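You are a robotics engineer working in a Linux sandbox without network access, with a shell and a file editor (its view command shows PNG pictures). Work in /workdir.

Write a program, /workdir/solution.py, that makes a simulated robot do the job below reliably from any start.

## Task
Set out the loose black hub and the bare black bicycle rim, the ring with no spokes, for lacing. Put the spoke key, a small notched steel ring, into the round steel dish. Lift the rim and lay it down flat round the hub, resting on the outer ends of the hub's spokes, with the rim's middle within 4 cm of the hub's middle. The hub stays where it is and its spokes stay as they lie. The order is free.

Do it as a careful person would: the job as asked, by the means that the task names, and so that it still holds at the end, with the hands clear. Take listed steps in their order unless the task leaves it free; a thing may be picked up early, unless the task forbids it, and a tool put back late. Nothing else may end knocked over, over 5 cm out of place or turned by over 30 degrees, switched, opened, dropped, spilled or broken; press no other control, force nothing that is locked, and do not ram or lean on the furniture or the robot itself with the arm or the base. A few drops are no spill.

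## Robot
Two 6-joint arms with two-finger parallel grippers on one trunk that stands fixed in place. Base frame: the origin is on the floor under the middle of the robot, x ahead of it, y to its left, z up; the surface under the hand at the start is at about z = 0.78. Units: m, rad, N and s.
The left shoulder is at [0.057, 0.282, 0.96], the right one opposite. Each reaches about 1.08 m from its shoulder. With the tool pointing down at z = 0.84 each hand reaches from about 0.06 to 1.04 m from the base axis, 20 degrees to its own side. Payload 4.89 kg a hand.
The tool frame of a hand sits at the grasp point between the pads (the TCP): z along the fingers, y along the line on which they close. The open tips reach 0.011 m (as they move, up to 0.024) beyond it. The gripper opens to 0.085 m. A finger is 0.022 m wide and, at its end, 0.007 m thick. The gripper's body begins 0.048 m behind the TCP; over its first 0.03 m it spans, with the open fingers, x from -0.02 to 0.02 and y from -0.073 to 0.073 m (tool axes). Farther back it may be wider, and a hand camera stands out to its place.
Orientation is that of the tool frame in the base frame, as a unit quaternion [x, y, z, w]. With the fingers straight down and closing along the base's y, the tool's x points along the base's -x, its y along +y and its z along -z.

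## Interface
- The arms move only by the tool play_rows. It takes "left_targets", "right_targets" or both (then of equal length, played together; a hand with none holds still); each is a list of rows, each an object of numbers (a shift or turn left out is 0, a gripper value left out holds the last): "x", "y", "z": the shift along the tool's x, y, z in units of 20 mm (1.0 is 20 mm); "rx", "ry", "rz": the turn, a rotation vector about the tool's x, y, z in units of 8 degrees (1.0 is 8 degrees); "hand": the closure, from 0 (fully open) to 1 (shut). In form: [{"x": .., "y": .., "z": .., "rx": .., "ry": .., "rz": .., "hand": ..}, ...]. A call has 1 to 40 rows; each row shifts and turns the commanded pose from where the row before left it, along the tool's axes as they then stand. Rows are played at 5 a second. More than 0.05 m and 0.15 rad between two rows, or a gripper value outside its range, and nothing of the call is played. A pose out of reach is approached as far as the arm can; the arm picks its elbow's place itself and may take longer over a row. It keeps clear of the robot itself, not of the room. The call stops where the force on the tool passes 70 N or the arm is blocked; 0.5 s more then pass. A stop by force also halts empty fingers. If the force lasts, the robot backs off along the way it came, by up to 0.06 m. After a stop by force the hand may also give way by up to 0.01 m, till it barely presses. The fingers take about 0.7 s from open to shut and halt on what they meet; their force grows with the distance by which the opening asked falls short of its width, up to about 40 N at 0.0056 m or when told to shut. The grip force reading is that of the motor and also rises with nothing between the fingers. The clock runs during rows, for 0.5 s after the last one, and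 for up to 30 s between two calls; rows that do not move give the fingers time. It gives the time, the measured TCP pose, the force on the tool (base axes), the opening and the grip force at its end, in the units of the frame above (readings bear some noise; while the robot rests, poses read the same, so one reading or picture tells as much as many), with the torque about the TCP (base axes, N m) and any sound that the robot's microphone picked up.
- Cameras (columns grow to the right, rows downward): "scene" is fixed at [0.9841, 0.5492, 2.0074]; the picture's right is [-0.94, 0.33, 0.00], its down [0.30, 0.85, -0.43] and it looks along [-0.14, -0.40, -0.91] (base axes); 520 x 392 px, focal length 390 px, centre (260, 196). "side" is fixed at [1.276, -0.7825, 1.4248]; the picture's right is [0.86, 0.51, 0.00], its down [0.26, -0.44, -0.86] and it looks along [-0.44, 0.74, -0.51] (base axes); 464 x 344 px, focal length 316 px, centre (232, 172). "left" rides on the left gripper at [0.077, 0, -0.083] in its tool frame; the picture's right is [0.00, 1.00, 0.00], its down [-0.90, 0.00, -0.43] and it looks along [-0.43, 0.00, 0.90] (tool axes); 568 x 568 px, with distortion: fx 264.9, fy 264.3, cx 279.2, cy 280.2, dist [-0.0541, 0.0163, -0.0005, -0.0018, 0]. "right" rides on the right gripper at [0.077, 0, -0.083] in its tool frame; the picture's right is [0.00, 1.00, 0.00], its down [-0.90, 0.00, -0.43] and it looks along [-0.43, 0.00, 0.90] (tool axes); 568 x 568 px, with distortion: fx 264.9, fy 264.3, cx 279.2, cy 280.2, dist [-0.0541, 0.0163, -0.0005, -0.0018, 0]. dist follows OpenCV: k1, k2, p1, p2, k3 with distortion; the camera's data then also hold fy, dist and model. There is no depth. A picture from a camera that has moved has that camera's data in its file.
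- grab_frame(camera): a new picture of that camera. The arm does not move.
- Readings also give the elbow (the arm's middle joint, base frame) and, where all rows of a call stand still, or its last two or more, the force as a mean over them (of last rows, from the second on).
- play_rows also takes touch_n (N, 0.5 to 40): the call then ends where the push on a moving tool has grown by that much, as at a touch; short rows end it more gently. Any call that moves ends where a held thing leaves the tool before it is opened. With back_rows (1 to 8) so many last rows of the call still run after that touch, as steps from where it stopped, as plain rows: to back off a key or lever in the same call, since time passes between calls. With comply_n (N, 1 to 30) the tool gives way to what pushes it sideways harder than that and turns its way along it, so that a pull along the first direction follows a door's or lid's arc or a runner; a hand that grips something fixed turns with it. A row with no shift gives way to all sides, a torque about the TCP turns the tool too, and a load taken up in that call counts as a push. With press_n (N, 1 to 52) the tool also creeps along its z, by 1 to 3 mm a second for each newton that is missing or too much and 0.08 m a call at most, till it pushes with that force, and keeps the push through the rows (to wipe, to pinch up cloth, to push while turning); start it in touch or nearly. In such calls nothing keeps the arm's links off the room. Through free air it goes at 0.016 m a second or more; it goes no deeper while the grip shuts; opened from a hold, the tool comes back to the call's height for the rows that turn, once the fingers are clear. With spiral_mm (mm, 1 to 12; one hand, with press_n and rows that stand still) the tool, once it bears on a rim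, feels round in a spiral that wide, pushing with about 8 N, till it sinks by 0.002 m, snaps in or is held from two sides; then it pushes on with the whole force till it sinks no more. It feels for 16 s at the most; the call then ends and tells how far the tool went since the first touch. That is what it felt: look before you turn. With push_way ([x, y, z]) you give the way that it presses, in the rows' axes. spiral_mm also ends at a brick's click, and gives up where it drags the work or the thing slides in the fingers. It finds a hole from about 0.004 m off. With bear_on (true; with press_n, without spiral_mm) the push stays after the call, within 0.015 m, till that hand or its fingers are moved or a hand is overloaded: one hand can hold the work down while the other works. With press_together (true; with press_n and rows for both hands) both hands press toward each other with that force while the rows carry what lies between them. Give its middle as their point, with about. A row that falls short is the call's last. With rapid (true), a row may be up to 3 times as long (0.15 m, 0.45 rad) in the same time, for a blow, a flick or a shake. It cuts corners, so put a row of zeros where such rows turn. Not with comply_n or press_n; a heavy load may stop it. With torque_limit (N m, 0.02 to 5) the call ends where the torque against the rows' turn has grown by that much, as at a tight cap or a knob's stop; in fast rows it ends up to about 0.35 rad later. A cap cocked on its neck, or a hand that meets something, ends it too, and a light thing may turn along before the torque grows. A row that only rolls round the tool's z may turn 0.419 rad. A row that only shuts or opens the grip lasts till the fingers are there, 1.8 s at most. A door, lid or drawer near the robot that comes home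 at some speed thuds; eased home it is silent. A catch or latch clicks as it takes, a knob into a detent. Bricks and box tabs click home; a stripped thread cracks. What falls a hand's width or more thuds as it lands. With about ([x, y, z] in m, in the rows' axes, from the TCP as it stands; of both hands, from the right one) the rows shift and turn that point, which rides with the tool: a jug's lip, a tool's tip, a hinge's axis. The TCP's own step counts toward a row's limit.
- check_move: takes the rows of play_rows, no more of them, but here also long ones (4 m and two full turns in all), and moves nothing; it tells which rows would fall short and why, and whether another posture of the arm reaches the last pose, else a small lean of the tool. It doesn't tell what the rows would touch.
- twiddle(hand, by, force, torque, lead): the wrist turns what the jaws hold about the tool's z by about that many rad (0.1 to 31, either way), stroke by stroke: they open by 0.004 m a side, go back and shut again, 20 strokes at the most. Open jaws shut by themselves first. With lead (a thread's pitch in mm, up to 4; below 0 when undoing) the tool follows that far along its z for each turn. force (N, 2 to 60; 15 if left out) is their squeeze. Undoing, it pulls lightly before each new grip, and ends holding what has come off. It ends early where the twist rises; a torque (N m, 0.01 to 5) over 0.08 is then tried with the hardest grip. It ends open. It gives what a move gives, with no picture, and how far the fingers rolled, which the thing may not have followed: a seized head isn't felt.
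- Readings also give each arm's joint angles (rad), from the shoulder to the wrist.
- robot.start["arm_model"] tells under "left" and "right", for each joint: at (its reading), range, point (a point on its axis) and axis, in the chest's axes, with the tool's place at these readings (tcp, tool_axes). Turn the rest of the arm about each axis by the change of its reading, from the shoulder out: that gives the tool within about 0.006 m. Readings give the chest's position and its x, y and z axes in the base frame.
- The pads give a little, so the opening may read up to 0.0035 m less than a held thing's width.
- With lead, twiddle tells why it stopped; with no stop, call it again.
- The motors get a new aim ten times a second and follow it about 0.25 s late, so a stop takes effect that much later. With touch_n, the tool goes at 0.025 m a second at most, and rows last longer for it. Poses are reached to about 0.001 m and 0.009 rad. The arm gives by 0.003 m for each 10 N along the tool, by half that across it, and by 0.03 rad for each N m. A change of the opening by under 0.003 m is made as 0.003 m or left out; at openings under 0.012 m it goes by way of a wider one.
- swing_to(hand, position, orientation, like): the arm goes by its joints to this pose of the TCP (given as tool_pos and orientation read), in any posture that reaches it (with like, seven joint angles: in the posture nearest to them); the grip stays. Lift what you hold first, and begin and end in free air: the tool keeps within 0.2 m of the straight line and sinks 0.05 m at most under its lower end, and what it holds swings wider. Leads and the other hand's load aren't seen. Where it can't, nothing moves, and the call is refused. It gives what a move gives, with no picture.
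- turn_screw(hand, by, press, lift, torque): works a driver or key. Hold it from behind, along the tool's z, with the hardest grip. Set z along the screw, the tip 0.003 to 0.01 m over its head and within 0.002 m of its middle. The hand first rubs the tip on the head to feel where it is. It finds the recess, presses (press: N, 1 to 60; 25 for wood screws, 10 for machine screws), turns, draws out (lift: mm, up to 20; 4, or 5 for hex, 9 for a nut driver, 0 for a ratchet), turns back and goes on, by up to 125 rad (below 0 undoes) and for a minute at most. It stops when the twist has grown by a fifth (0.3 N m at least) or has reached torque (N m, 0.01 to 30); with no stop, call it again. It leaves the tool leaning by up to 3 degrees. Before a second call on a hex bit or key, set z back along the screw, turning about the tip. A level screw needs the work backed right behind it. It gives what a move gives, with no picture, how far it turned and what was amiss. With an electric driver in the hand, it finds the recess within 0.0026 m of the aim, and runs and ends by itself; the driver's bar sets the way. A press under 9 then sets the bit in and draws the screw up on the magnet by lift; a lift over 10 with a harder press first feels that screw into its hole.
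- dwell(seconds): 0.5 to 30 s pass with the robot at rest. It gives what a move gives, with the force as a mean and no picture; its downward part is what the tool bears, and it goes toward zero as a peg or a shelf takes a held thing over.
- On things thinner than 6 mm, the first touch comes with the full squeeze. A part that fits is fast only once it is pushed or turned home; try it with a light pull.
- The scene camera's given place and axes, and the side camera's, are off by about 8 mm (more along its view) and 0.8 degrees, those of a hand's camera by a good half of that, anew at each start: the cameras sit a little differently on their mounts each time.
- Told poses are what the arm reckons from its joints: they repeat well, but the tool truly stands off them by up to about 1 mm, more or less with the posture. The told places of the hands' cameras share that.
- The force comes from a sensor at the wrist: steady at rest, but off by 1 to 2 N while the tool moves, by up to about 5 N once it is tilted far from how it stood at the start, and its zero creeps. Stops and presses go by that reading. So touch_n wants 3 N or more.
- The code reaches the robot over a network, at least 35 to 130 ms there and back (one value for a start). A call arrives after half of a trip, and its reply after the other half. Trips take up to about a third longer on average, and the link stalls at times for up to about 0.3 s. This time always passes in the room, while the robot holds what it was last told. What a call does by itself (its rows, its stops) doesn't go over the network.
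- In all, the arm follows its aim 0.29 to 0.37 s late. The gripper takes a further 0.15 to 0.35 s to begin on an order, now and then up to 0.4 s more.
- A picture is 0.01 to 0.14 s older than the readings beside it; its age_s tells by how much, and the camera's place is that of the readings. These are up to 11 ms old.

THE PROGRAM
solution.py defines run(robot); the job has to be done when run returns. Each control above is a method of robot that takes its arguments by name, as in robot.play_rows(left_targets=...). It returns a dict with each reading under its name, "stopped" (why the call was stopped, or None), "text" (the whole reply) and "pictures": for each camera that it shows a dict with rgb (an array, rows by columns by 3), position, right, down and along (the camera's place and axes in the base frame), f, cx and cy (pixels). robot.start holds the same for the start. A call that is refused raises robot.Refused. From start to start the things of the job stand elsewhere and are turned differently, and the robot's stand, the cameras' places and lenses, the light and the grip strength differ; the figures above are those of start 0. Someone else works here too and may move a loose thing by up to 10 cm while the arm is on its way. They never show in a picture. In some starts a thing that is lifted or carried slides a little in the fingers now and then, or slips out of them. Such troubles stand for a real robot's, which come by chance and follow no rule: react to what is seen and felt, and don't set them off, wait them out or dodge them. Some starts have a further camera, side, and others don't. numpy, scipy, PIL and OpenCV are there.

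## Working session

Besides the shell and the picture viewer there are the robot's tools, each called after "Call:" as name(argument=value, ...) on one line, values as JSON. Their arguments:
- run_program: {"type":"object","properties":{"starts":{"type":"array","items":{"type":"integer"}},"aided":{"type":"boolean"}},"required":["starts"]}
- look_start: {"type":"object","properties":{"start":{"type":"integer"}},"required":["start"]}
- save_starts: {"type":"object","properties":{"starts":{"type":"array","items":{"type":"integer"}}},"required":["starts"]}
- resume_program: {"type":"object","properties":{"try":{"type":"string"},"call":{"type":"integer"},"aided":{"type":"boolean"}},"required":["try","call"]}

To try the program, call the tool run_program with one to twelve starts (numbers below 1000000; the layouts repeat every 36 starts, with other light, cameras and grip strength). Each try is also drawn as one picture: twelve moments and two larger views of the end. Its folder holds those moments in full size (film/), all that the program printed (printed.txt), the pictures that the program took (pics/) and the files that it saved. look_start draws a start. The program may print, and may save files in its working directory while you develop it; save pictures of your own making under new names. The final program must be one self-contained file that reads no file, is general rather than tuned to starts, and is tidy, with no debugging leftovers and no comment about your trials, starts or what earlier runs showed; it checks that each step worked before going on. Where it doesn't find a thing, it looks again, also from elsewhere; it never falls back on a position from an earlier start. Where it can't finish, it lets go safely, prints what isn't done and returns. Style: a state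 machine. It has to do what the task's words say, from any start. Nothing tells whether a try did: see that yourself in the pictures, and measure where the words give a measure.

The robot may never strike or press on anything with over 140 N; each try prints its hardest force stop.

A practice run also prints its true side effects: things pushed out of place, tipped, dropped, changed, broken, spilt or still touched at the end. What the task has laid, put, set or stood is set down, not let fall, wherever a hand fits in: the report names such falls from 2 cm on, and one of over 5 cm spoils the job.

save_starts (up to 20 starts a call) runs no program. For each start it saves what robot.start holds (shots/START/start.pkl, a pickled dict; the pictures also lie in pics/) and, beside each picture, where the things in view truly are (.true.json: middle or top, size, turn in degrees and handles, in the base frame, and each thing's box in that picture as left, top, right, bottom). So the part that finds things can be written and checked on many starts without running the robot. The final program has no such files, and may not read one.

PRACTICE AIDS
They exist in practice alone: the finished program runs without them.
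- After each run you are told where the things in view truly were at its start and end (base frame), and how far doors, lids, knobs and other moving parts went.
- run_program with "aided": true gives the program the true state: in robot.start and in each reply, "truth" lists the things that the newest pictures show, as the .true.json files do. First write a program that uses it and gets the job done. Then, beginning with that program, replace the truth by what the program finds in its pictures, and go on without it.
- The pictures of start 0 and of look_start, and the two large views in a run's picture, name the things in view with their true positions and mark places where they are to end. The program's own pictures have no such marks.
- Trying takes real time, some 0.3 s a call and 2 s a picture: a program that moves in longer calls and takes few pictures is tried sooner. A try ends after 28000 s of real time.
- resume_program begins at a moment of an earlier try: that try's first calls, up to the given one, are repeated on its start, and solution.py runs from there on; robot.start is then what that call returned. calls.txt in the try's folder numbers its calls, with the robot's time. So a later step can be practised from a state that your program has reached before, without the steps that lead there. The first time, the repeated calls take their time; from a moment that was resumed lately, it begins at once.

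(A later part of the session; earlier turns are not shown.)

Call:
run_program(starts=[214,250,286,322,358,394,158,194])

```text
start 214: the program ran to its end; ended at 104 s after 64 calls; force stops 0; side effects: none; picture: runs/028_start214/film.png
truly, at the start (base frame, m): spoke key middle [0.526, 0.031, 0.784], turned 94.0 degrees; steel parts dish middle [0.389, -0.191, 0.801], turned -42.0 degrees; bicycle rim middle [1.046, 0.246, 0.799], turned -87.0 degrees; spoked rear hub middle [0.637, 0.29, 0.812], turned -90.0 degrees; spoke middle [0.546, 0.422, 0.805], turned to 61.5 degrees (shut -132.0, open 132.0); reflector bag middle [0.632, -0.214, 0.811], turned -90.0 degrees; spoke middle [0.561, 0.437, 0.798], turned to 17.8 degrees (shut -132.0, open 132.0); spoke middle [0.622, 0.429, 0.809], turned to 80.3 degrees (shut -132.0, open 132.0); spoke middle [0.619, 0.442, 0.804], turned to 38.1 degrees (shut -132.0, open 132.0); spoke middle [0.582, 0.441, 0.791], turned to -25.8 degrees (shut -132.0, open 132.0); spoke middle [0.601, 0.431, 0.788], turned to -68.9 degrees (shut -132.0, open 132.0); spoke middle [0.616, 0.445, 0.796], turned to -5.2 degrees (shut -132.0, open 132.0); spoke middle [0.653, 0.433, 0.808], turned to 69.9 degrees (shut -132.0, open 132.0); spoke middle [0.611, 0.424, 0.787], turned to -89.2 degrees (shut -132.0, open 132.0); spoke middle [0.559, 0.166, 0.812], turned to -100.3 degrees (shut -132.0, open 132.0); spoke middle [0.614, 0.438, 0.79], turned to -48.0 degrees (shut -132.0, open 132.0)
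truly, at the end (base frame, m): spoke key middle [0.395, -0.189, 0.798], turned 92.0 degrees; steel parts dish middle [0.389, -0.191, 0.801], turned -42.0 degrees; bicycle rim middle [0.638, 0.29, 0.802], turned -87.0 degrees; spoked rear hub middle [0.637, 0.29, 0.813], turned -90.0 degrees; rear axle nut middle [0.37, -0.39, 0.784], turned -90.0 degrees; front axle nut middle [0.38, -0.425, 0.784], turned -90.0 degrees; reflector bag middle [0.632, -0.214, 0.811], turned -90.0 degrees; spanner middle [0.43, -0.5, 0.784], turned -8.0 degrees; spoke middle [0.546, 0.423, 0.805], turned to 60.9 degrees (shut -132.0, open 132.0); spoke middle [0.561, 0.438, 0.799], turned to 17.2 degrees (shut -132.0, open 132.0); spoke middle [0.582, 0.441, 0.791], turned to -26.4 degrees (shut -132.0, open 132.0); spoke middle [0.619, 0.442, 0.804], turned to 37.6 degrees (shut -132.0, open 132.0); spoke middle [0.616, 0.446, 0.797], turned to -5.7 degrees (shut -132.0, open 132.0); spoke middle [0.622, 0.429, 0.809], turned to 79.8 degrees (shut -132.0, open 132.0); spoke middle [0.601, 0.432, 0.788], turned to -69.4 degrees (shut -132.0, open 132.0); spoke middle [0.614, 0.438, 0.79], turned to -48.6 degrees (shut -132.0, open 132.0)
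truly, parts that move: spoke turns from -132 (shut) to 132 (open) degrees: 61.5 at the start, 61.5 to 61.5 on the way, 61.5 at the end; spoke turns from -132 (shut) to 132 (open) degrees: 17.8 at the start, 17.2 to 17.8 on the way, 17.2 at the end; spoke turns from -132 (shut) to 132 (open) degrees: 80.3 at the start, 80.3 to 80.3 on the way, 80.3 at the end; spoke turns from -132 (shut) to 132 (open) degrees: 38.1 at the start, 38.1 to 38.1 on the way, 38.1 at the end; spoke turns from -132 (shut) to 132 (open) degrees: -25.8 at the start, -25.8 to -25.8 on the way, -25.8 at the end; spoke turns from -132 (shut) to 132 (open) degrees: -68.9 at the start, -69.4 to -68.9 on the way, -69.4 at the end; spoke turns from -132 (shut) to 132 (open) degrees: -5.2 at the start, -5.8 to -5.2 on the way, -5.7 at the end; spoke turns from -132 (shut) to 132 (open) degrees: 69.9 at the start, 69.9 to 69.9 on the way, 69.9 at the end
Done: the key is in the dish and the rim lies 2 mm off the middle of the hub.

start 250: the program ran to its end; ended at 112 s after 64 calls; force stops 0; side effects: none; picture: runs/028_start250/film.png
truly, at the start (base frame, m): spoke key middle [0.526, 0.031, 0.784], turned 94.0 degrees; steel parts dish middle [0.389, -0.191, 0.801], turned -42.0 degrees; bicycle rim middle [1.046, 0.246, 0.799], turned -87.0 degrees; spoked rear hub middle [0.637, 0.29, 0.812], turned -90.0 degrees; reflector bag middle [0.632, -0.214, 0.811], turned -90.0 degrees; spoke middle [0.559, 0.166, 0.812], turned to -100.3 degrees (shut -132.0, open 132.0); spoke middle [0.622, 0.429, 0.809], turned to 80.3 degrees (shut -132.0, open 132.0); spoke middle [0.622, 0.151, 0.809], turned to -80.5 degrees (shut -132.0, open 132.0); spoke middle [0.569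, 0.148, 0.809], turned to -58.8 degrees (shut -132.0, open 132.0); spoke middle [0.653, 0.155, 0.809], turned to -90.7 degrees (shut -132.0, open 132.0); spoke middle [0.546, 0.422, 0.805], turned to 61.5 degrees (shut -132.0, open 132.0); spoke middle [0.653, 0.433, 0.808], turned to 69.9 degrees (shut -132.0, open 132.0); spoke middle [0.619, 0.442, 0.804], turned to 38.1 degrees (shut -132.0, open 132.0); spoke middle [0.618, 0.138, 0.804], turned to -38.3 degrees (shut -132.0, open 132.0); spoke middle [0.656, 0.141, 0.806], turned to -49.0 degrees (shut -132.0, open 132.0); spoke middle [0.561, 0.437, 0.798], turned to 17.8 degrees (shut -132.0, open 132.0)
truly, at the end (base frame, m): spoke key middle [0.394, -0.186, 0.798], turned 95.0 degrees; steel parts dish middle [0.389, -0.191, 0.801], turned -42.0 degrees; bicycle rim middle [0.64, 0.292, 0.802], turned -87.0 degrees; spoked rear hub middle [0.637, 0.29, 0.813], turned -90.0 degrees; rear axle nut middle [0.37, -0.39, 0.784], turned -90.0 degrees; front axle nut middle [0.38, -0.425, 0.784], turned -90.0 degrees; reflector bag middle [0.632, -0.214, 0.811], turned -90.0 degrees; spanner middle [0.43, -0.5, 0.784], turned -8.0 degrees; spoke middle [0.546, 0.423, 0.805], turned to 60.7 degrees (shut -132.0, open 132.0); spoke middle [0.561, 0.438, 0.798], turned to 17.0 degrees (shut -132.0, open 132.0); spoke middle [0.582, 0.441, 0.791], turned to -26.7 degrees (shut -132.0, open 132.0); spoke middle [0.619, 0.442, 0.804], turned to 37.3 degrees (shut -132.0, open 132.0); spoke middle [0.616, 0.446, 0.796], turned to -6.0 degrees (shut -132.0, open 132.0); spoke middle [0.622, 0.43, 0.809], turned to 79.5 degrees (shut -132.0, open 132.0); spoke middle [0.601, 0.432, 0.788], turned to -69.7 degrees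 (shut -132.0, open 132.0); spoke middle [0.614, 0.438, 0.79], turned to -48.9 degrees (shut -132.0, open 132.0)
truly, parts that move: spoke turns from -132 (shut) to 132 (open) degrees: -100.3 at the start, -100.3 to -100.3 on the way, -100.3 at the end; spoke turns from -132 (shut) to 132 (open) degrees: 80.3 at the start, 80.3 to 80.3 on the way, 80.3 at the end; spoke turns from -132 (shut) to 132 (open) degrees: -80.5 at the start, -80.5 to -80.5 on the way, -80.5 at the end; spoke turns from -132 (shut) to 132 (open) degrees: -58.8 at the start, -58.8 to -58.8 on the way, -58.8 at the end; spoke turns from -132 (shut) to 132 (open) degrees: -90.7 at the start, -90.7 to -90.7 on the way, -90.7 at the end; spoke turns from -132 (shut) to 132 (open) degrees: 61.5 at the start, 61.5 to 61.5 on the way, 61.5 at the end; spoke turns from -132 (shut) to 132 (open) degrees: 69.9 at the start, 69.9 to 69.9 on the way, 69.9 at the end; spoke turns from -132 (shut) to 132 (open) degrees: 38.1 at the start, 38.1 to 38.1 on the way, 38.1 at the end
Done: the key is in the dish and the rim lies 4 mm off the middle of the hub.

start 286: the program ran to its end; ended at 106 s after 64 calls; force stops 0; side effects: none; picture: runs/028_start286/film.png
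truly, at the start (base frame, m): spoke key middle [0.526, 0.031, 0.784], turned 94.0 degrees; steel parts dish middle [0.389, -0.191, 0.801], turned -42.0 degrees; bicycle rim middle [1.046, 0.246, 0.799], turned -87.0 degrees; spoked rear hub middle [0.637, 0.29, 0.812], turned -90.0 degrees; spoke middle [0.653, 0.433, 0.808], turned to 69.9 degrees (shut -132.0, open 132.0); spoke middle [0.622, 0.429, 0.809], turned to 80.3 degrees (shut -132.0, open 132.0); spoke middle [0.731, 0.41, 0.809], turned to 91.8 degrees (shut -132.0, open 132.0); spoke middle [0.714, 0.432, 0.806], turned to 49.3 degrees (shut -132.0, open 132.0); spoke middle [0.657, 0.444, 0.802], turned to 27.4 degrees (shut -132.0, open 132.0); spoke middle [0.619, 0.442, 0.804], turned to 38.1 degrees (shut -132.0, open 132.0); spoke middle [0.704, 0.441, 0.798], turned to 5.9 degrees (shut -132.0, open 132.0); spoke middle [0.66, 0.445, 0.794], turned to -16.0 degrees (shut -132.0, open 132.0); spoke middle [0.616, 0.445, 0.796], turned to -5.2 degrees (shut -132.0, open 132.0); spoke middle [0.675, 0.428, 0.787], turned to -79.1 degrees (shut -132.0, open 132.0); spoke middle [0.664, 0.435, 0.789], turned to -58.5 degrees (shut -132.0, open 132.0); spoke middle [0.689, 0.44, 0.791], turned to -37.4 degrees (shut -132.0, open 132.0)
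truly, at the end (base frame, m): spoke key middle [0.396, -0.187, 0.798], turned 93.0 degrees; steel parts dish middle [0.389, -0.191, 0.801], turned -42.0 degrees; bicycle rim middle [0.638, 0.293, 0.802], turned -87.0 degrees; spoked rear hub middle [0.637, 0.29, 0.813], turned -90.0 degrees; rear axle nut middle [0.37, -0.39, 0.784], turned -90.0 degrees; front axle nut middle [0.38, -0.425, 0.784], turned -90.0 degrees; reflector bag middle [0.632, -0.214, 0.811], turned -90.0 degrees; spanner middle [0.43, -0.5, 0.784], turned -8.0 degrees; spoke middle [0.546, 0.423, 0.805], turned to 61.0 degrees (shut -132.0, open 132.0); spoke middle [0.561, 0.438, 0.799], turned to 17.3 degrees (shut -132.0, open 132.0); spoke middle [0.582, 0.441, 0.791], turned to -26.4 degrees (shut -132.0, open 132.0); spoke middle [0.619, 0.442, 0.804], turned to 37.6 degrees (shut -132.0, open 132.0); spoke middle [0.616, 0.446, 0.797], turned to -5.7 degrees (shut -132.0, open 132.0); spoke middle [0.622, 0.429, 0.809], turned to 79.8 degrees (shut -132.0, open 132.0); spoke middle [0.601, 0.432, 0.788], turned to -69.4 degrees (shut -132.0, open 132.0); spoke middle [0.614, 0.438, 0.79], turned to -48.6 degrees (shut -132.0, open 132.0)
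truly, parts that move: spoke turns from -132 (shut) to 132 (open) degrees: 69.9 at the start, 69.9 to 69.9 on the way, 69.9 at the end; spoke turns from -132 (shut) to 132 (open) degrees: 80.3 at the start, 80.3 to 80.3 on the way, 80.3 at the end; spoke turns from -132 (shut) to 132 (open) degrees: 91.8 at the start, 91.8 to 91.8 on the way, 91.8 at the end; spoke turns from -132 (shut) to 132 (open) degrees: 49.3 at the start, 49.3 to 49.3 on the way, 49.3 at the end; spoke turns from -132 (shut) to 132 (open) degrees: 27.4 at the start, 27.4 to 27.4 on the way, 27.4 at the end; spoke turns from -132 (shut) to 132 (open) degrees: 38.1 at the start, 38.1 to 38.1 on the way, 38.1 at the end; spoke turns from -132 (shut) to 132 (open) degrees: 5.9 at the start, 5.9 to 5.9 on the way, 5.9 at the end; spoke turns from -132 (shut) to 132 (open) degrees: -16 at the start, -16 to -16 on the way, -16 at the end
Done: the key is in the dish and the rim lies 3 mm off the middle of the hub.

start 322: the program ran to its end; ended at 148 s after 82 calls; force stops 0; side effects: none; picture: runs/028_start322/film.png
truly, at the start (base frame, m): spoke key middle [0.526, 0.031, 0.784], turned 94.0 degrees; steel parts dish middle [0.389, -0.191, 0.801], turned -42.0 degrees; bicycle rim middle [1.046, 0.246, 0.799], turned -87.0 degrees; spoked rear hub middle [0.637, 0.29, 0.812], turned -90.0 degrees; reflector bag middle [0.632, -0.214, 0.811], turned -90.0 degrees; spoke middle [0.622, 0.429, 0.809], turned to 80.3 degrees (shut -132.0, open 132.0); spoke middle [0.653, 0.433, 0.808], turned to 69.9 degrees (shut -132.0, open 132.0); spoke middle [0.731, 0.41, 0.809], turned to 91.8 degrees (shut -132.0, open 132.0); spoke middle [0.619, 0.442, 0.804], turned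 to 38.1 degrees (shut -132.0, open 132.0); spoke middle [0.657, 0.444, 0.802], turned to 27.4 degrees (shut -132.0, open 132.0); spoke middle [0.714, 0.432, 0.806], turned to 49.3 degrees (shut -132.0, open 132.0); spoke middle [0.704, 0.441, 0.798], turned to 5.9 degrees (shut -132.0, open 132.0); spoke middle [0.66, 0.445, 0.794], turned to -16.0 degrees (shut -132.0, open 132.0); spoke middle [0.616, 0.445, 0.796], turned to -5.2 degrees (shut -132.0, open 132.0); spoke middle [0.546, 0.422, 0.805], turned to 61.5 degrees (shut -132.0, open 132.0); spoke middle [0.664, 0.435, 0.789], turned to -58.5 degrees (shut -132.0, open 132.0)
truly, at the end (base frame, m): spoke key middle [0.4, -0.176, 0.798], turned 84.0 degrees; steel parts dish middle [0.389, -0.191, 0.801], turned -42.0 degrees; bicycle rim middle [0.637, 0.289, 0.802], turned -87.0 degrees; spoked rear hub middle [0.637, 0.29, 0.813], turned -90.0 degrees; rear axle nut middle [0.37, -0.39, 0.784], turned -90.0 degrees; front axle nut middle [0.38, -0.425, 0.784], turned -90.0 degrees; reflector bag middle [0.632, -0.214, 0.811], turned -90.0 degrees; spanner middle [0.43, -0.5, 0.784], turned -8.0 degrees; spoke middle [0.546, 0.423, 0.805], turned to 60.9 degrees (shut -132.0, open 132.0); spoke middle [0.561, 0.438, 0.799], turned to 17.2 degrees (shut -132.0, open 132.0); spoke middle [0.582, 0.441, 0.791], turned to -26.4 degrees (shut -132.0, open 132.0); spoke middle [0.619, 0.442, 0.804], turned to 37.6 degrees (shut -132.0, open 132.0); spoke middle [0.617, 0.446, 0.797], turned to -5.7 degrees (shut -132.0, open 132.0); spoke middle [0.622, 0.429, 0.809], turned to 79.7 degrees (shut -132.0, open 132.0); spoke middle [0.601, 0.432, 0.788], turned to -69.4 degrees (shut -132.0, open 132.0);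 spoke middle [0.614, 0.438, 0.79], turned to -48.6 degrees (shut -132.0, open 132.0)
truly, parts that move: spoke turns from -132 (shut) to 132 (open) degrees: 80.3 at the start, 80.3 to 80.3 on the way, 80.3 at the end; spoke turns from -132 (shut) to 132 (open) degrees: 69.9 at the start, 69.9 to 69.9 on the way, 69.9 at the end; spoke turns from -132 (shut) to 132 (open) degrees: 91.8 at the start, 91.8 to 91.8 on the way, 91.8 at the end; spoke turns from -132 (shut) to 132 (open) degrees: 38.1 at the start, 38.1 to 38.1 on the way, 38.1 at the end; spoke turns from -132 (shut) to 132 (open) degrees: 27.4 at the start, 27.4 to 27.4 on the way, 27.4 at the end; spoke turns from -132 (shut) to 132 (open) degrees: 49.3 at the start, 49.3 to 49.3 on the way, 49.3 at the end; spoke turns from -132 (shut) to 132 (open) degrees: 5.9 at the start, 5.9 to 5.9 on the way, 5.9 at the end; spoke turns from -132 (shut) to 132 (open) degrees: -16 at the start, -16 to -16 on the way, -16 at the end
At 46 s: the key slipped out of the fingers.
At 76 s: the rim slipped out of a hand.
Done: the key is in the dish and the rim lies 1 mm off the middle of the hub.

start 358: the program ran to its end; ended at 107 s after 64 calls; force stops 0; side effects: none; picture: runs/028_start358/film.png
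truly, at the start (base frame, m): spoke key middle [0.526, 0.031, 0.784], turned 94.0 degrees; steel parts dish middle [0.389, -0.191, 0.801], turned -42.0 degrees; bicycle rim middle [1.046, 0.246, 0.799], turned -87.0 degrees; spoked rear hub middle [0.637, 0.29, 0.812], turned -90.0 degrees; reflector bag middle [0.632, -0.214, 0.811], turned -90.0 degrees; green parts bag middle [0.837, -0.18, 0.811], turned -90.0 degrees; bolt bag middle [0.875, -0.222, 0.835], turned -90.0 degrees; wrapped seat post middle [0.833, -0.261, 0.796], turned -90.0 degrees; spoke middle [0.546, 0.422, 0.805], turned to 61.5 degrees (shut -132.0, open 132.0); spoke middle [0.559, 0.166, 0.812], turned to -100.3 degrees (shut -132.0, open 132.0); black wrapped seat post middle [0.804, -0.357, 0.798], turned -90.0 degrees; black wrapped seat post middle [0.79, -0.382, 0.798], turned -90.0 degrees; spoke middle [0.561, 0.437, 0.798], turned to 17.8 degrees (shut -132.0, open 132.0); spoke middle [0.569, 0.148, 0.809], turned to -58.8 degrees (shut -132.0, open 132.0); spoke middle [0.622, 0.429, 0.809], turned to 80.3 degrees (shut -132.0, open 132.0); spoke middle [0.582, 0.441, 0.791], turned to -25.8 degrees (shut -132.0, open 132.0)
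truly, at the end (base frame, m): spoke key middle [0.395, -0.188, 0.798], turned 84.0 degrees; steel parts dish middle [0.389, -0.191, 0.801], turned -42.0 degrees; bicycle rim middle [0.638, 0.288, 0.802], turned -87.0 degrees; spoked rear hub middle [0.637, 0.29, 0.813], turned -90.0 degrees; rear axle nut middle [0.37, -0.39, 0.784], turned -90.0 degrees; front axle nut middle [0.38, -0.425, 0.784], turned -90.0 degrees; reflector bag middle [0.632, -0.214, 0.811], turned -90.0 degrees; spanner middle [0.43, -0.5, 0.784], turned -8.0 degrees; spoke middle [0.546, 0.422, 0.805], turned to 61.1 degrees (shut -132.0, open 132.0); spoke middle [0.561, 0.438, 0.799], turned to 17.4 degrees (shut -132.0, open 132.0); spoke middle [0.582, 0.441, 0.791], turned to -26.2 degrees (shut -132.0, open 132.0); spoke middle [0.619, 0.442, 0.804], turned to 37.8 degrees (shut -132.0, open 132.0); spoke middle [0.616, 0.446, 0.797], turned to -5.5 degrees (shut -132.0, open 132.0); spoke middle [0.622, 0.429, 0.809], turned to 80.0 degrees (shut -132.0, open 132.0); spoke middle [0.601, 0.432, 0.788], turned to -69.2 degrees (shut -132.0, open 132.0); spoke middle [0.614, 0.438, 0.79], turned to -48.4 degrees (shut -132.0, open 132.0)
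truly, parts that move: spoke turns from -132 (shut) to 132 (open) degrees: 61.5 at the start, 61.5 to 61.5 on the way, 61.5 at the end; spoke turns from -132 (shut) to 132 (open) degrees: -100.3 at the start, -100.3 to -100.3 on the way, -100.3 at the end; spoke turns from -132 (shut) to 132 (open) degrees: 17.8 at the start, 17.4 to 17.8 on the way, 17.4 at the end; spoke turns from -132 (shut) to 132 (open) degrees: -58.8 at the start, -58.8 to -58.8 on the way, -58.8 at the end; spoke turns from -132 (shut) to 132 (open) degrees: 80.3 at the start, 80.3 to 80.3 on the way, 80.3 at the end; spoke turns from -132 (shut) to 132 (open) degrees: -25.8 at the start, -25.8 to -25.8 on the way, -25.8 at the end; spoke turns from -132 (shut) to 132 (open) degrees: 38.1 at the start, 38.1 to 38.1 on the way, 38.1 at the end; spoke turns from -132 (shut) to 132 (open) degrees: -5.2 at the start, -5.5 to -5.2 on the way, -5.5 at the end
Done: the key is in the dish and the rim lies 2 mm off the middle of the hub.

start 394: the program ran to its end; ended at 106 s after 64 calls; force stops 0; side effects: none; picture: runs/028_start394/film.png
truly, at the start (base frame, m): spoke key middle [0.526, 0.031, 0.784], turned 94.0 degrees; steel parts dish middle [0.389, -0.191, 0.801], turned -42.0 degrees; bicycle rim middle [1.046, 0.246, 0.799], turned -87.0 degrees; spoked rear hub middle [0.637, 0.29, 0.812], turned -90.0 degrees; reflector bag middle [0.632, -0.214, 0.811], turned -90.0 degrees; spoke middle [0.546, 0.422, 0.805], turned to 61.5 degrees (shut -132.0, open 132.0); spoke middle [0.622, 0.429, 0.809], turned to 80.3 degrees (shut -132.0, open 132.0); spoke middle [0.561, 0.437, 0.798], turned to 17.8 degrees (shut -132.0, open 132.0); spoke middle [0.619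, 0.442, 0.804], turned to 38.1 degrees (shut -132.0, open 132.0); spoke middle [0.653, 0.433, 0.808], turned to 69.9 degrees (shut -132.0, open 132.0); spoke middle [0.582, 0.441, 0.791], turned to -25.8 degrees (shut -132.0, open 132.0); spoke middle [0.616, 0.445, 0.796], turned to -5.2 degrees (shut -132.0, open 132.0); spoke middle [0.601, 0.431, 0.788], turned to -68.9 degrees (shut -132.0, open 132.0); spoke middle [0.611, 0.424, 0.787], turned to -89.2 degrees (shut -132.0, open 132.0); spoke middle [0.614, 0.438, 0.79], turned to -48.0 degrees (shut -132.0, open 132.0); spoke middle [0.657, 0.444, 0.802], turned to 27.4 degrees (shut -132.0, open 132.0)
truly, at the end (base frame, m): spoke key middle [0.394, -0.189, 0.798], turned 92.0 degrees; steel parts dish middle [0.389, -0.191, 0.801], turned -42.0 degrees; bicycle rim middle [0.637, 0.292, 0.802], turned -87.0 degrees; spoked rear hub middle [0.637, 0.29, 0.813], turned -90.0 degrees; rear axle nut middle [0.37, -0.39, 0.784], turned -90.0 degrees; front axle nut middle [0.38, -0.425, 0.784], turned -90.0 degrees; reflector bag middle [0.632, -0.214, 0.811], turned -90.0 degrees; spanner middle [0.43, -0.5, 0.784], turned -8.0 degrees; spoke middle [0.546, 0.422, 0.805], turned to 61.1 degrees (shut -132.0, open 132.0); spoke middle [0.561, 0.438, 0.799], turned to 17.4 degrees (shut -132.0, open 132.0); spoke middle [0.581, 0.441, 0.791], turned to -26.3 degrees (shut -132.0, open 132.0); spoke middle [0.619, 0.442, 0.804], turned to 37.7 degrees (shut -132.0, open 132.0); spoke middle [0.616, 0.446, 0.797], turned to -5.6 degrees (shut -132.0, open 132.0); spoke middle [0.622, 0.429, 0.809], turned to 79.9 degrees (shut -132.0, open 132.0); spoke middle [0.601, 0.432, 0.788], turned to -69.3 degrees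 (shut -132.0, open 132.0); spoke middle [0.614, 0.438, 0.79], turned to -48.5 degrees (shut -132.0, open 132.0)
truly, parts that move: spoke turns from -132 (shut) to 132 (open) degrees: 61.5 at the start, 61.5 to 61.5 on the way, 61.5 at the end; spoke turns from -132 (shut) to 132 (open) degrees: 80.3 at the start, 80.3 to 80.3 on the way, 80.3 at the end; spoke turns from -132 (shut) to 132 (open) degrees: 17.8 at the start, 17.4 to 17.8 on the way, 17.4 at the end; spoke turns from -132 (shut) to 132 (open) degrees: 38.1 at the start, 38.1 to 38.1 on the way, 38.1 at the end; spoke turns from -132 (shut) to 132 (open) degrees: 69.9 at the start, 69.9 to 69.9 on the way, 69.9 at the end; spoke turns from -132 (shut) to 132 (open) degrees: -25.8 at the start, -25.8 to -25.8 on the way, -25.8 at the end; spoke turns from -132 (shut) to 132 (open) degrees: -5.2 at the start, -5.6 to -5.2 on the way, -5.6 at the end; spoke turns from -132 (shut) to 132 (open) degrees: -68.9 at the start, -69.3 to -68.9 on the way, -69.3 at the end
Done: the key is in the dish and the rim lies 3 mm off the middle of the hub.

start 158: the program ran to its end; ended at 109 s after 68 calls; force stops 0; side effects: none; picture: runs/028_start158/film.png
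truly, at the start (base frame, m): spoke key middle [0.554, 0.076, 0.784], turned 104.0 degrees; steel parts dish middle [0.481, -0.077, 0.801], turned 62.0 degrees; bicycle rim middle [1.096, 0.246, 0.799], turned -87.0 degrees; spoked rear hub middle [0.687, 0.29, 0.812], turned -90.0 degrees; spoke middle [0.596, 0.422, 0.805], turned to 61.4 degrees (shut -132.0, open 132.0); spoke middle [0.672, 0.429, 0.809], turned to 80.3 degrees (shut -132.0, open 132.0); spoke middle [0.669, 0.442, 0.804], turned to 38.1 degrees (shut -132.0, open 132.0); spoke middle [0.611, 0.438, 0.798], turned to 17.8 degrees (shut -132.0, open 132.0); spoke middle [0.703, 0.433, 0.808], turned to 69.9 degrees (shut -132.0, open 132.0); spoke middle [0.666, 0.446, 0.796], turned to -5.2 degrees (shut -132.0, open 132.0); spoke middle [0.631, 0.441, 0.791], turned to -25.9 degrees (shut -132.0, open 132.0); spoke middle [0.707, 0.444, 0.802], turned to 27.3 degrees (shut -132.0, open 132.0); spoke middle [0.651, 0.432, 0.788], turned to -68.9 degrees (shut -132.0, open 132.0); spoke middle [0.661, 0.424, 0.787], turned to -89.2 degrees (shut -132.0, open 132.0); spoke middle [0.664, 0.438, 0.79], turned to -48.1 degrees (shut -132.0, open 132.0); spoke middle [0.71, 0.445, 0.794], turned to -16.0 degrees (shut -132.0, open 132.0)
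truly, at the end (base frame, m): spoke key middle [0.483, -0.077, 0.798], turned 104.0 degrees; steel parts dish middle [0.481, -0.077, 0.801], turned 62.0 degrees; bicycle rim middle [0.687, 0.289, 0.802], turned -82.0 degrees; spoked rear hub middle [0.687, 0.29, 0.813], turned -90.0 degrees; rear axle nut middle [0.42, -0.39, 0.784], turned -90.0 degrees; front axle nut middle [0.43, -0.425, 0.784], turned -90.0 degrees; spanner middle [0.48, -0.5, 0.784], turned -8.0 degrees; reflector bag middle [0.683, -0.214, 0.811], turned -90.0 degrees; spoke middle [0.596, 0.422, 0.805], turned to 61.4 degrees (shut -132.0, open 132.0); spoke middle [0.611, 0.438, 0.799], turned to 17.7 degrees (shut -132.0, open 132.0); spoke middle [0.631, 0.441, 0.791], turned to -25.9 degrees (shut -132.0, open 132.0); spoke middle [0.669, 0.442, 0.804], turned to 38.1 degrees (shut -132.0, open 132.0); spoke middle [0.666, 0.446, 0.797], turned to -5.2 degrees (shut -132.0, open 132.0); sponge middle [0.42, -0.62, 0.796]; spoke middle [0.672, 0.429, 0.809], turned to 80.2 degrees (shut -132.0, open 132.0); spoke middle [0.651, 0.432, 0.788], turned to -68.9 degrees (shut -132.0, open 132.0)
truly, parts that move: spoke turns from -132 (shut) to 132 (open) degrees: 61.4 at the start, 61.4 to 61.4 on the way, 61.4 at the end; spoke turns from -132 (shut) to 132 (open) degrees: 80.3 at the start, 80.3 to 80.3 on the way, 80.3 at the end; spoke turns from -132 (shut) to 132 (open) degrees: 38.1 at the start, 38.1 to 38.1 on the way, 38.1 at the end; spoke turns from -132 (shut) to 132 (open) degrees: 17.8 at the start, 17.7 to 17.8 on the way, 17.7 at the end; spoke turns from -132 (shut) to 132 (open) degrees: 69.9 at the start, 69.9 to 69.9 on the way, 69.9 at the end; spoke turns from -132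 (shut) to 132 (open) degrees: -5.2 at the start, -5.2 to -5.2 on the way, -5.2 at the end; spoke turns from -132 (shut) to 132 (open) degrees: -25.9 at the start, -25.9 to -25.9 on the way, -25.9 at the end; spoke turns from -132 (shut) to 132 (open) degrees: 27.3 at the start, 27.3 to 27.3 on the way, 27.3 at the end
Done: the key is in the dish and the rim lies 1 mm off the middle of the hub.

start 194: the program ran to its end; ended at 114 s after 68 calls; force stops 0; side effects: none; picture: runs/028_start194/film.png
truly, at the start (base frame, m): spoke key middle [0.554, 0.076, 0.784], turned 104.0 degrees; steel parts dish middle [0.481, -0.077, 0.801], turned 62.0 degrees; bicycle rim middle [1.096, 0.246, 0.799], turned -87.0 degrees; spoked rear hub middle [0.687, 0.29, 0.812], turned -90.0 degrees; spoke middle [0.596, 0.422, 0.805], turned to 61.4 degrees (shut -132.0, open 132.0); spoke middle [0.611, 0.437, 0.798], turned to 17.8 degrees (shut -132.0, open 132.0); spoke middle [0.672, 0.429, 0.809], turned to 80.3 degrees (shut -132.0, open 132.0); spoke middle [0.669, 0.442, 0.804], turned to 38.1 degrees (shut -132.0, open 132.0); reflector bag middle [0.682, -0.214, 0.811], turned -90.0 degrees; spoke middle [0.632, 0.441, 0.791], turned to -25.9 degrees (shut -132.0, open 132.0); spoke middle [0.651, 0.431, 0.788], turned to -68.9 degrees (shut -132.0, open 132.0); spoke middle [0.703, 0.433, 0.808], turned to 69.9 degrees (shut -132.0, open 132.0); spoke middle [0.666, 0.445, 0.796], turned to -5.2 degrees (shut -132.0, open 132.0); spoke middle [0.661, 0.424, 0.787], turned to -89.2 degrees (shut -132.0, open 132.0); spoke middle [0.664, 0.438, 0.79], turned to -48.1 degrees (shut -132.0, open 132.0); spoke middle [0.611, 0.166, 0.808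], turned to -102.3 degrees (shut -132.0, open 132.0)
truly, at the end (base frame, m): spoke key middle [0.483, -0.076, 0.798], turned 103.0 degrees; steel parts dish middle [0.481, -0.077, 0.801], turned 62.0 degrees; bicycle rim middle [0.688, 0.291, 0.802], turned -82.0 degrees; spoked rear hub middle [0.687, 0.29, 0.813], turned -90.0 degrees; rear axle nut middle [0.42, -0.39, 0.784], turned -90.0 degrees; front axle nut middle [0.43, -0.425, 0.784], turned -90.0 degrees; spanner middle [0.48, -0.5, 0.784], turned -8.0 degrees; reflector bag middle [0.682, -0.214, 0.811], turned -90.0 degrees; spoke middle [0.596, 0.422, 0.805], turned to 61.5 degrees (shut -132.0, open 132.0); spoke middle [0.611, 0.437, 0.799], turned to 17.8 degrees (shut -132.0, open 132.0); spoke middle [0.632, 0.441, 0.791], turned to -25.8 degrees (shut -132.0, open 132.0); spoke middle [0.669, 0.442, 0.804], turned to 38.1 degrees (shut -132.0, open 132.0); spoke middle [0.666, 0.445, 0.797], turned to -5.1 degrees (shut -132.0, open 132.0); sponge middle [0.42, -0.62, 0.796]; spoke middle [0.672, 0.429, 0.809], turned to 80.3 degrees (shut -132.0, open 132.0); spoke middle [0.651, 0.431, 0.788], turned to -68.9 degrees (shut -132.0, open 132.0)
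truly, parts that move: spoke turns from -132 (shut) to 132 (open) degrees: 61.4 at the start, 61.4 to 61.4 on the way, 61.4 at the end; spoke turns from -132 (shut) to 132 (open) degrees: 17.8 at the start, 17.8 to 17.8 on the way, 17.8 at the end; spoke turns from -132 (shut) to 132 (open) degrees: 80.3 at the start, 80.3 to 80.3 on the way, 80.3 at the end; spoke turns from -132 (shut) to 132 (open) degrees: 38.1 at the start, 38.1 to 38.1 on the way, 38.1 at the end; spoke turns from -132 (shut) to 132 (open) degrees: -25.9 at the start, -25.9 to -25.8 on the way, -25.8 at the end; spoke turns from -132 (shut) to 132 (open) degrees: -68.9 at the start, -68.9 to -68.9 on the way, -68.9 at the end; spoke turns from -132 (shut) to 132 (open) degrees: 69.9 at the start, 69.9 to 69.9 on the way, 69.9 at the end; spoke turns from -132 (shut) to 132 (open) degrees: -5.2 at the start, -5.2 to -5.2 on the way, -5.2 at the end
Done: the key is in the dish and the rim lies 3 mm off the middle of the hub.
```

```bash
cd /workdir
python3 -c "print([36*(30+7*i)+l for i,l in enumerate((0,1,2,3,5,7,9,11,13,15,16,19))])"; cmp solution.py dev/clean_v4.py
```

```text
[1080, 1333, 1586, 1839, 2093, 2347, 2601, 2855, 3109, 3363, 3616, 3871]
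```

Call:
run_program(starts=[1080,1333,1586,1839,2093,2347,2601,2855,3109,3363,3616,3871])

```text
start 1080: the program ran to its end; ended at 108 s after 68 calls; force stops 0; side effects: none; picture: runs/029_start1080/film.png
truly, at the start (base frame, m): spoke key middle [0.447, 0.053, 0.784], turned 73.0 degrees; steel parts dish middle [0.46, -0.168, 0.801], turned 55.0 degrees; bicycle rim middle [1.096, 0.246, 0.799], turned -87.0 degrees; spoked rear hub middle [0.687, 0.29, 0.812], turned -90.0 degrees; reflector bag middle [0.682, -0.214, 0.811], turned -90.0 degrees; spoke middle [0.596, 0.422, 0.805], turned to 61.4 degrees (shut -132.0, open 132.0); spoke middle [0.672, 0.429, 0.809], turned to 80.2 degrees (shut -132.0, open 132.0); spoke middle [0.611, 0.437, 0.798], turned to 17.8 degrees (shut -132.0, open 132.0); spoke middle [0.669, 0.442, 0.804], turned to 38.1 degrees (shut -132.0, open 132.0); spoke middle [0.703, 0.433, 0.808], turned to 69.9 degrees (shut -132.0, open 132.0); spoke middle [0.666, 0.445, 0.796], turned to -5.2 degrees (shut -132.0, open 132.0); spoke middle [0.632, 0.441, 0.791], turned to -25.9 degrees (shut -132.0, open 132.0); spoke middle [0.651, 0.431, 0.788], turned to -68.9 degrees (shut -132.0, open 132.0); spoke middle [0.707, 0.444, 0.802], turned to 27.3 degrees (shut -132.0, open 132.0); spoke middle [0.661, 0.424, 0.787], turned to -89.2 degrees (shut -132.0, open 132.0); spoke middle [0.664, 0.438, 0.79], turned to -48.1 degrees (shut -132.0, open 132.0)
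truly, at the end (base frame, m): spoke key middle [0.461, -0.167, 0.798], turned 73.0 degrees; steel parts dish middle [0.46, -0.168, 0.801], turned 55.0 degrees; bicycle rim middle [0.685, 0.289, 0.802], turned -87.0 degrees; spoked rear hub middle [0.687, 0.29, 0.813], turned -90.0 degrees; rear axle nut middle [0.42, -0.39, 0.784], turned -90.0 degrees; front axle nut middle [0.43, -0.425, 0.784], turned -90.0 degrees; spanner middle [0.48, -0.5, 0.784], turned -8.0 degrees; reflector bag middle [0.682, -0.214, 0.811], turned -90.0 degrees; spoke middle [0.596, 0.422, 0.805], turned to 61.5 degrees (shut -132.0, open 132.0); spoke middle [0.611, 0.438, 0.799], turned to 17.8 degrees (shut -132.0, open 132.0); spoke middle [0.632, 0.441, 0.791], turned to -25.8 degrees (shut -132.0, open 132.0); spoke middle [0.669, 0.442, 0.804], turned to 38.1 degrees (shut -132.0, open 132.0); sponge middle [0.42, -0.62, 0.796]; spoke middle [0.666, 0.445, 0.797], turned to -5.2 degrees (shut -132.0, open 132.0); spoke middle [0.672, 0.429, 0.809], turned to 80.3 degrees (shut -132.0, open 132.0); spoke middle [0.651, 0.431, 0.788], turned to -68.9 degrees (shut -132.0, open 132.0)
truly, parts that move: spoke turns from -132 (shut) to 132 (open) degrees: 61.4 at the start, 61.4 to 61.4 on the way, 61.4 at the end; spoke turns from -132 (shut) to 132 (open) degrees: 80.2 at the start, 80.2 to 80.2 on the way, 80.2 at the end; spoke turns from -132 (shut) to 132 (open) degrees: 17.8 at the start, 17.8 to 17.8 on the way, 17.8 at the end; spoke turns from -132 (shut) to 132 (open) degrees: 38.1 at the start, 38.1 to 38.1 on the way, 38.1 at the end; spoke turns from -132 (shut) to 132 (open) degrees: 69.9 at the start, 69.9 to 69.9 on the way, 69.9 at the end; spoke turns from -132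 (shut) to 132 (open) degrees: -5.2 at the start, -5.2 to -5.2 on the way, -5.2 at the end; spoke turns from -132 (shut) to 132 (open) degrees: -25.9 at the start, -25.9 to -25.8 on the way, -25.8 at the end; spoke turns from -132 (shut) to 132 (open) degrees: -68.9 at the start, -68.9 to -68.9 on the way, -68.9 at the end
Done: the key is in the dish and the rim lies 2 mm off the middle of the hub.

start 1333: the program ran to its end; ended at 106 s after 68 calls; force stops 0; side effects: none; picture: runs/029_start1333/film.png
truly, at the start (base frame, m): spoke key middle [0.385, -0.066, 0.784], turned 33.0 degrees; steel parts dish middle [0.377, -0.213, 0.801], turned 35.0 degrees; bicycle rim middle [1.046, 0.296, 0.799], turned -87.0 degrees; spoked rear hub middle [0.637, 0.34, 0.812], turned -90.0 degrees; spoke middle [0.622, 0.479, 0.809], turned to 80.2 degrees (shut -132.0, open 132.0); spoke middle [0.653, 0.483, 0.808], turned to 69.9 degrees (shut -132.0, open 132.0); spoke middle [0.619, 0.492, 0.804], turned to 38.1 degrees (shut -132.0, open 132.0); spoke middle [0.546, 0.472, 0.805], turned to 61.4 degrees (shut -132.0, open 132.0); spoke middle [0.657, 0.494, 0.802], turned to 27.3 degrees (shut -132.0, open 132.0); spoke middle [0.561, 0.488, 0.798], turned to 17.8 degrees (shut -132.0, open 132.0); spoke middle [0.616, 0.496, 0.796], turned to -5.2 degrees (shut -132.0, open 132.0); spoke middle [0.611, 0.474, 0.787], turned to -89.2 degrees (shut -132.0, open 132.0); spoke middle [0.731, 0.461, 0.809], turned to 91.8 degrees (shut -132.0, open 132.0); spoke middle [0.614, 0.488, 0.79], turned to -48.1 degrees (shut -132.0, open 132.0); spoke middle [0.601, 0.482, 0.788], turned to -68.9 degrees (shut -132.0, open 132.0); spoke middle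 [0.581, 0.491, 0.791], turned to -25.9 degrees (shut -132.0, open 132.0)
truly, at the end (base frame, m): spoke key middle [0.375, -0.212, 0.798], turned 33.0 degrees; steel parts dish middle [0.377, -0.213, 0.801], turned 35.0 degrees; bicycle rim middle [0.638, 0.339, 0.802], turned -87.0 degrees; spoked rear hub middle [0.637, 0.34, 0.813], turned -90.0 degrees; rear axle nut middle [0.37, -0.34, 0.784], turned -90.0 degrees; front axle nut middle [0.38, -0.375, 0.784], turned -90.0 degrees; spanner middle [0.43, -0.45, 0.784], turned -8.0 degrees; spoke middle [0.546, 0.472, 0.805], turned to 61.4 degrees (shut -132.0, open 132.0); spoke middle [0.561, 0.488, 0.799], turned to 17.7 degrees (shut -132.0, open 132.0); reflector bag middle [0.633, -0.164, 0.811], turned -90.0 degrees; spoke middle [0.581, 0.491, 0.791], turned to -25.9 degrees (shut -132.0, open 132.0); spoke middle [0.619, 0.492, 0.804], turned to 38.1 degrees (shut -132.0, open 132.0); spoke middle [0.622, 0.479, 0.809], turned to 80.2 degrees (shut -132.0, open 132.0); spoke middle [0.616, 0.496, 0.797], turned to -5.2 degrees (shut -132.0, open 132.0); spoke middle [0.601, 0.482, 0.788], turned to -68.9 degrees (shut -132.0, open 132.0); spoke middle [0.614, 0.488, 0.79], turned to -48.1 degrees (shut -132.0, open 132.0)
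truly, parts that move: spoke turns from -132 (shut) to 132 (open) degrees: 80.2 at the start, 80.2 to 80.2 on the way, 80.2 at the end; spoke turns from -132 (shut) to 132 (open) degrees: 69.9 at the start, 69.9 to 69.9 on the way, 69.9 at the end; spoke turns from -132 (shut) to 132 (open) degrees: 38.1 at the start, 38.1 to 38.1 on the way, 38.1 at the end; spoke turns from -132 (shut) to 132 (open) degrees: 61.4 at the start, 61.4 to 61.4 on the way, 61.4 at the end; spoke turns from -132 (shut) to 132 (open) degrees: 27.3 at the start, 27.3 to 27.3 on the way, 27.3 at the end; spoke turns from -132 (shut) to 132 (open) degrees: 17.8 at the start, 17.7 to 17.8 on the way, 17.7 at the end; spoke turns from -132 (shut) to 132 (open) degrees: -5.2 at the start, -5.2 to -5.2 on the way, -5.2 at the end; spoke turns from -132 (shut) to 132 (open) degrees: -89.2 at the start, -89.2 to -89.2 on the way, -89.2 at the end
Done: the key is in the dish and the rim lies 3 mm off the middle of the hub.

start 1586: the program ran to its end; ended at 131 s after 86 calls; force stops 0; side effects: none; picture: runs/029_start1586/film.png
truly, at the start (base frame, m): spoke key middle [0.432, 0.125, 0.784], turned -32.0 degrees; steel parts dish middle [0.428, -0.28, 0.801], turned -98.0 degrees; bicycle rim middle [1.046, 0.196, 0.799], turned -87.0 degrees; spoked rear hub middle [0.637, 0.24, 0.812], turned -90.0 degrees; spoke middle [0.622, 0.379, 0.809], turned to 80.2 degrees (shut -132.0, open 132.0); spoke middle [0.619, 0.392, 0.804], turned to 38.1 degrees (shut -132.0, open 132.0); spoke middle [0.653, 0.383, 0.808], turned to 69.9 degrees (shut -132.0, open 132.0); spoke middle [0.546, 0.372, 0.805], turned to 61.4 degrees (shut -132.0, open 132.0); spoke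 middle [0.657, 0.394, 0.802], turned to 27.3 degrees (shut -132.0, open 132.0); spoke middle [0.616, 0.395, 0.796], turned to -5.2 degrees (shut -132.0, open 132.0); spoke middle [0.561, 0.387, 0.798], turned to 17.8 degrees (shut -132.0, open 132.0); spoke middle [0.581, 0.391, 0.791], turned to -25.9 degrees (shut -132.0, open 132.0); spoke middle [0.614, 0.388, 0.79], turned to -48.1 degrees (shut -132.0, open 132.0); spoke middle [0.66, 0.395, 0.794], turned to -16.0 degrees (shut -132.0, open 132.0); spoke middle [0.601, 0.381, 0.788], turned to -68.9 degrees (shut -132.0, open 132.0); spoke middle [0.611, 0.374, 0.787], turned to -89.2 degrees (shut -132.0, open 132.0)
truly, at the end (base frame, m): spoke key middle [0.43, -0.281, 0.798], turned -50.0 degrees; steel parts dish middle [0.428, -0.28, 0.801], turned -98.0 degrees; bicycle rim middle [0.629, 0.236, 0.802], turned -86.0 degrees; spoked rear hub middle [0.637, 0.24, 0.813], turned -90.0 degrees; rear axle nut middle [0.37, -0.44, 0.784], turned -90.0 degrees; reflector bag middle [0.632, -0.264, 0.811], turned -90.0 degrees; front axle nut middle [0.38, -0.475, 0.784], turned -90.0 degrees; spanner middle [0.43, -0.55, 0.784], turned -8.0 degrees; spoke middle [0.561, 0.388, 0.799], turned to 17.8 degrees (shut -132.0, open 132.0); spoke middle [0.546, 0.372, 0.805], turned to 61.5 degrees (shut -132.0, open 132.0); spoke middle [0.582, 0.391, 0.791], turned to -25.9 degrees (shut -132.0, open 132.0); spoke middle [0.619, 0.392, 0.804], turned to 38.1 degrees (shut -132.0, open 132.0); spoke middle [0.617, 0.395, 0.797], turned to -5.2 degrees (shut -132.0, open 132.0); spoke middle [0.622, 0.379, 0.809], turned to 80.3 degrees (shut -132.0, open 132.0); spoke middle [0.601, 0.381, 0.788], turned to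 -68.9 degrees (shut -132.0, open 132.0); spoke middle [0.614, 0.388, 0.79], turned to -48.1 degrees (shut -132.0, open 132.0)
truly, parts that move: spoke turns from -132 (shut) to 132 (open) degrees: 80.2 at the start, 80.2 to 80.2 on the way, 80.2 at the end; spoke turns from -132 (shut) to 132 (open) degrees: 38.1 at the start, 38.1 to 38.1 on the way, 38.1 at the end; spoke turns from -132 (shut) to 132 (open) degrees: 69.9 at the start, 69.9 to 69.9 on the way, 69.9 at the end; spoke turns from -132 (shut) to 132 (open) degrees: 61.4 at the start, 61.4 to 61.4 on the way, 61.4 at the end; spoke turns from -132 (shut) to 132 (open) degrees: 27.3 at the start, 27.3 to 27.3 on the way, 27.3 at the end; spoke turns from -132 (shut) to 132 (open) degrees: -5.2 at the start, -5.2 to -5.2 on the way, -5.2 at the end; spoke turns from -132 (shut) to 132 (open) degrees: 17.8 at the start, 17.7 to 17.8 on the way, 17.8 at the end; spoke turns from -132 (shut) to 132 (open) degrees: -25.9 at the start, -25.9 to -25.9 on the way, -25.9 at the end
At 48 s: the key slipped out of the fingers.
Done: the key is in the dish and the rim lies 5 mm off the middle of the hub.

start 1839: the program ran to its end; ended at 149 s after 99 calls; force stops 0; side effects: none; picture: runs/029_start1839/film.png
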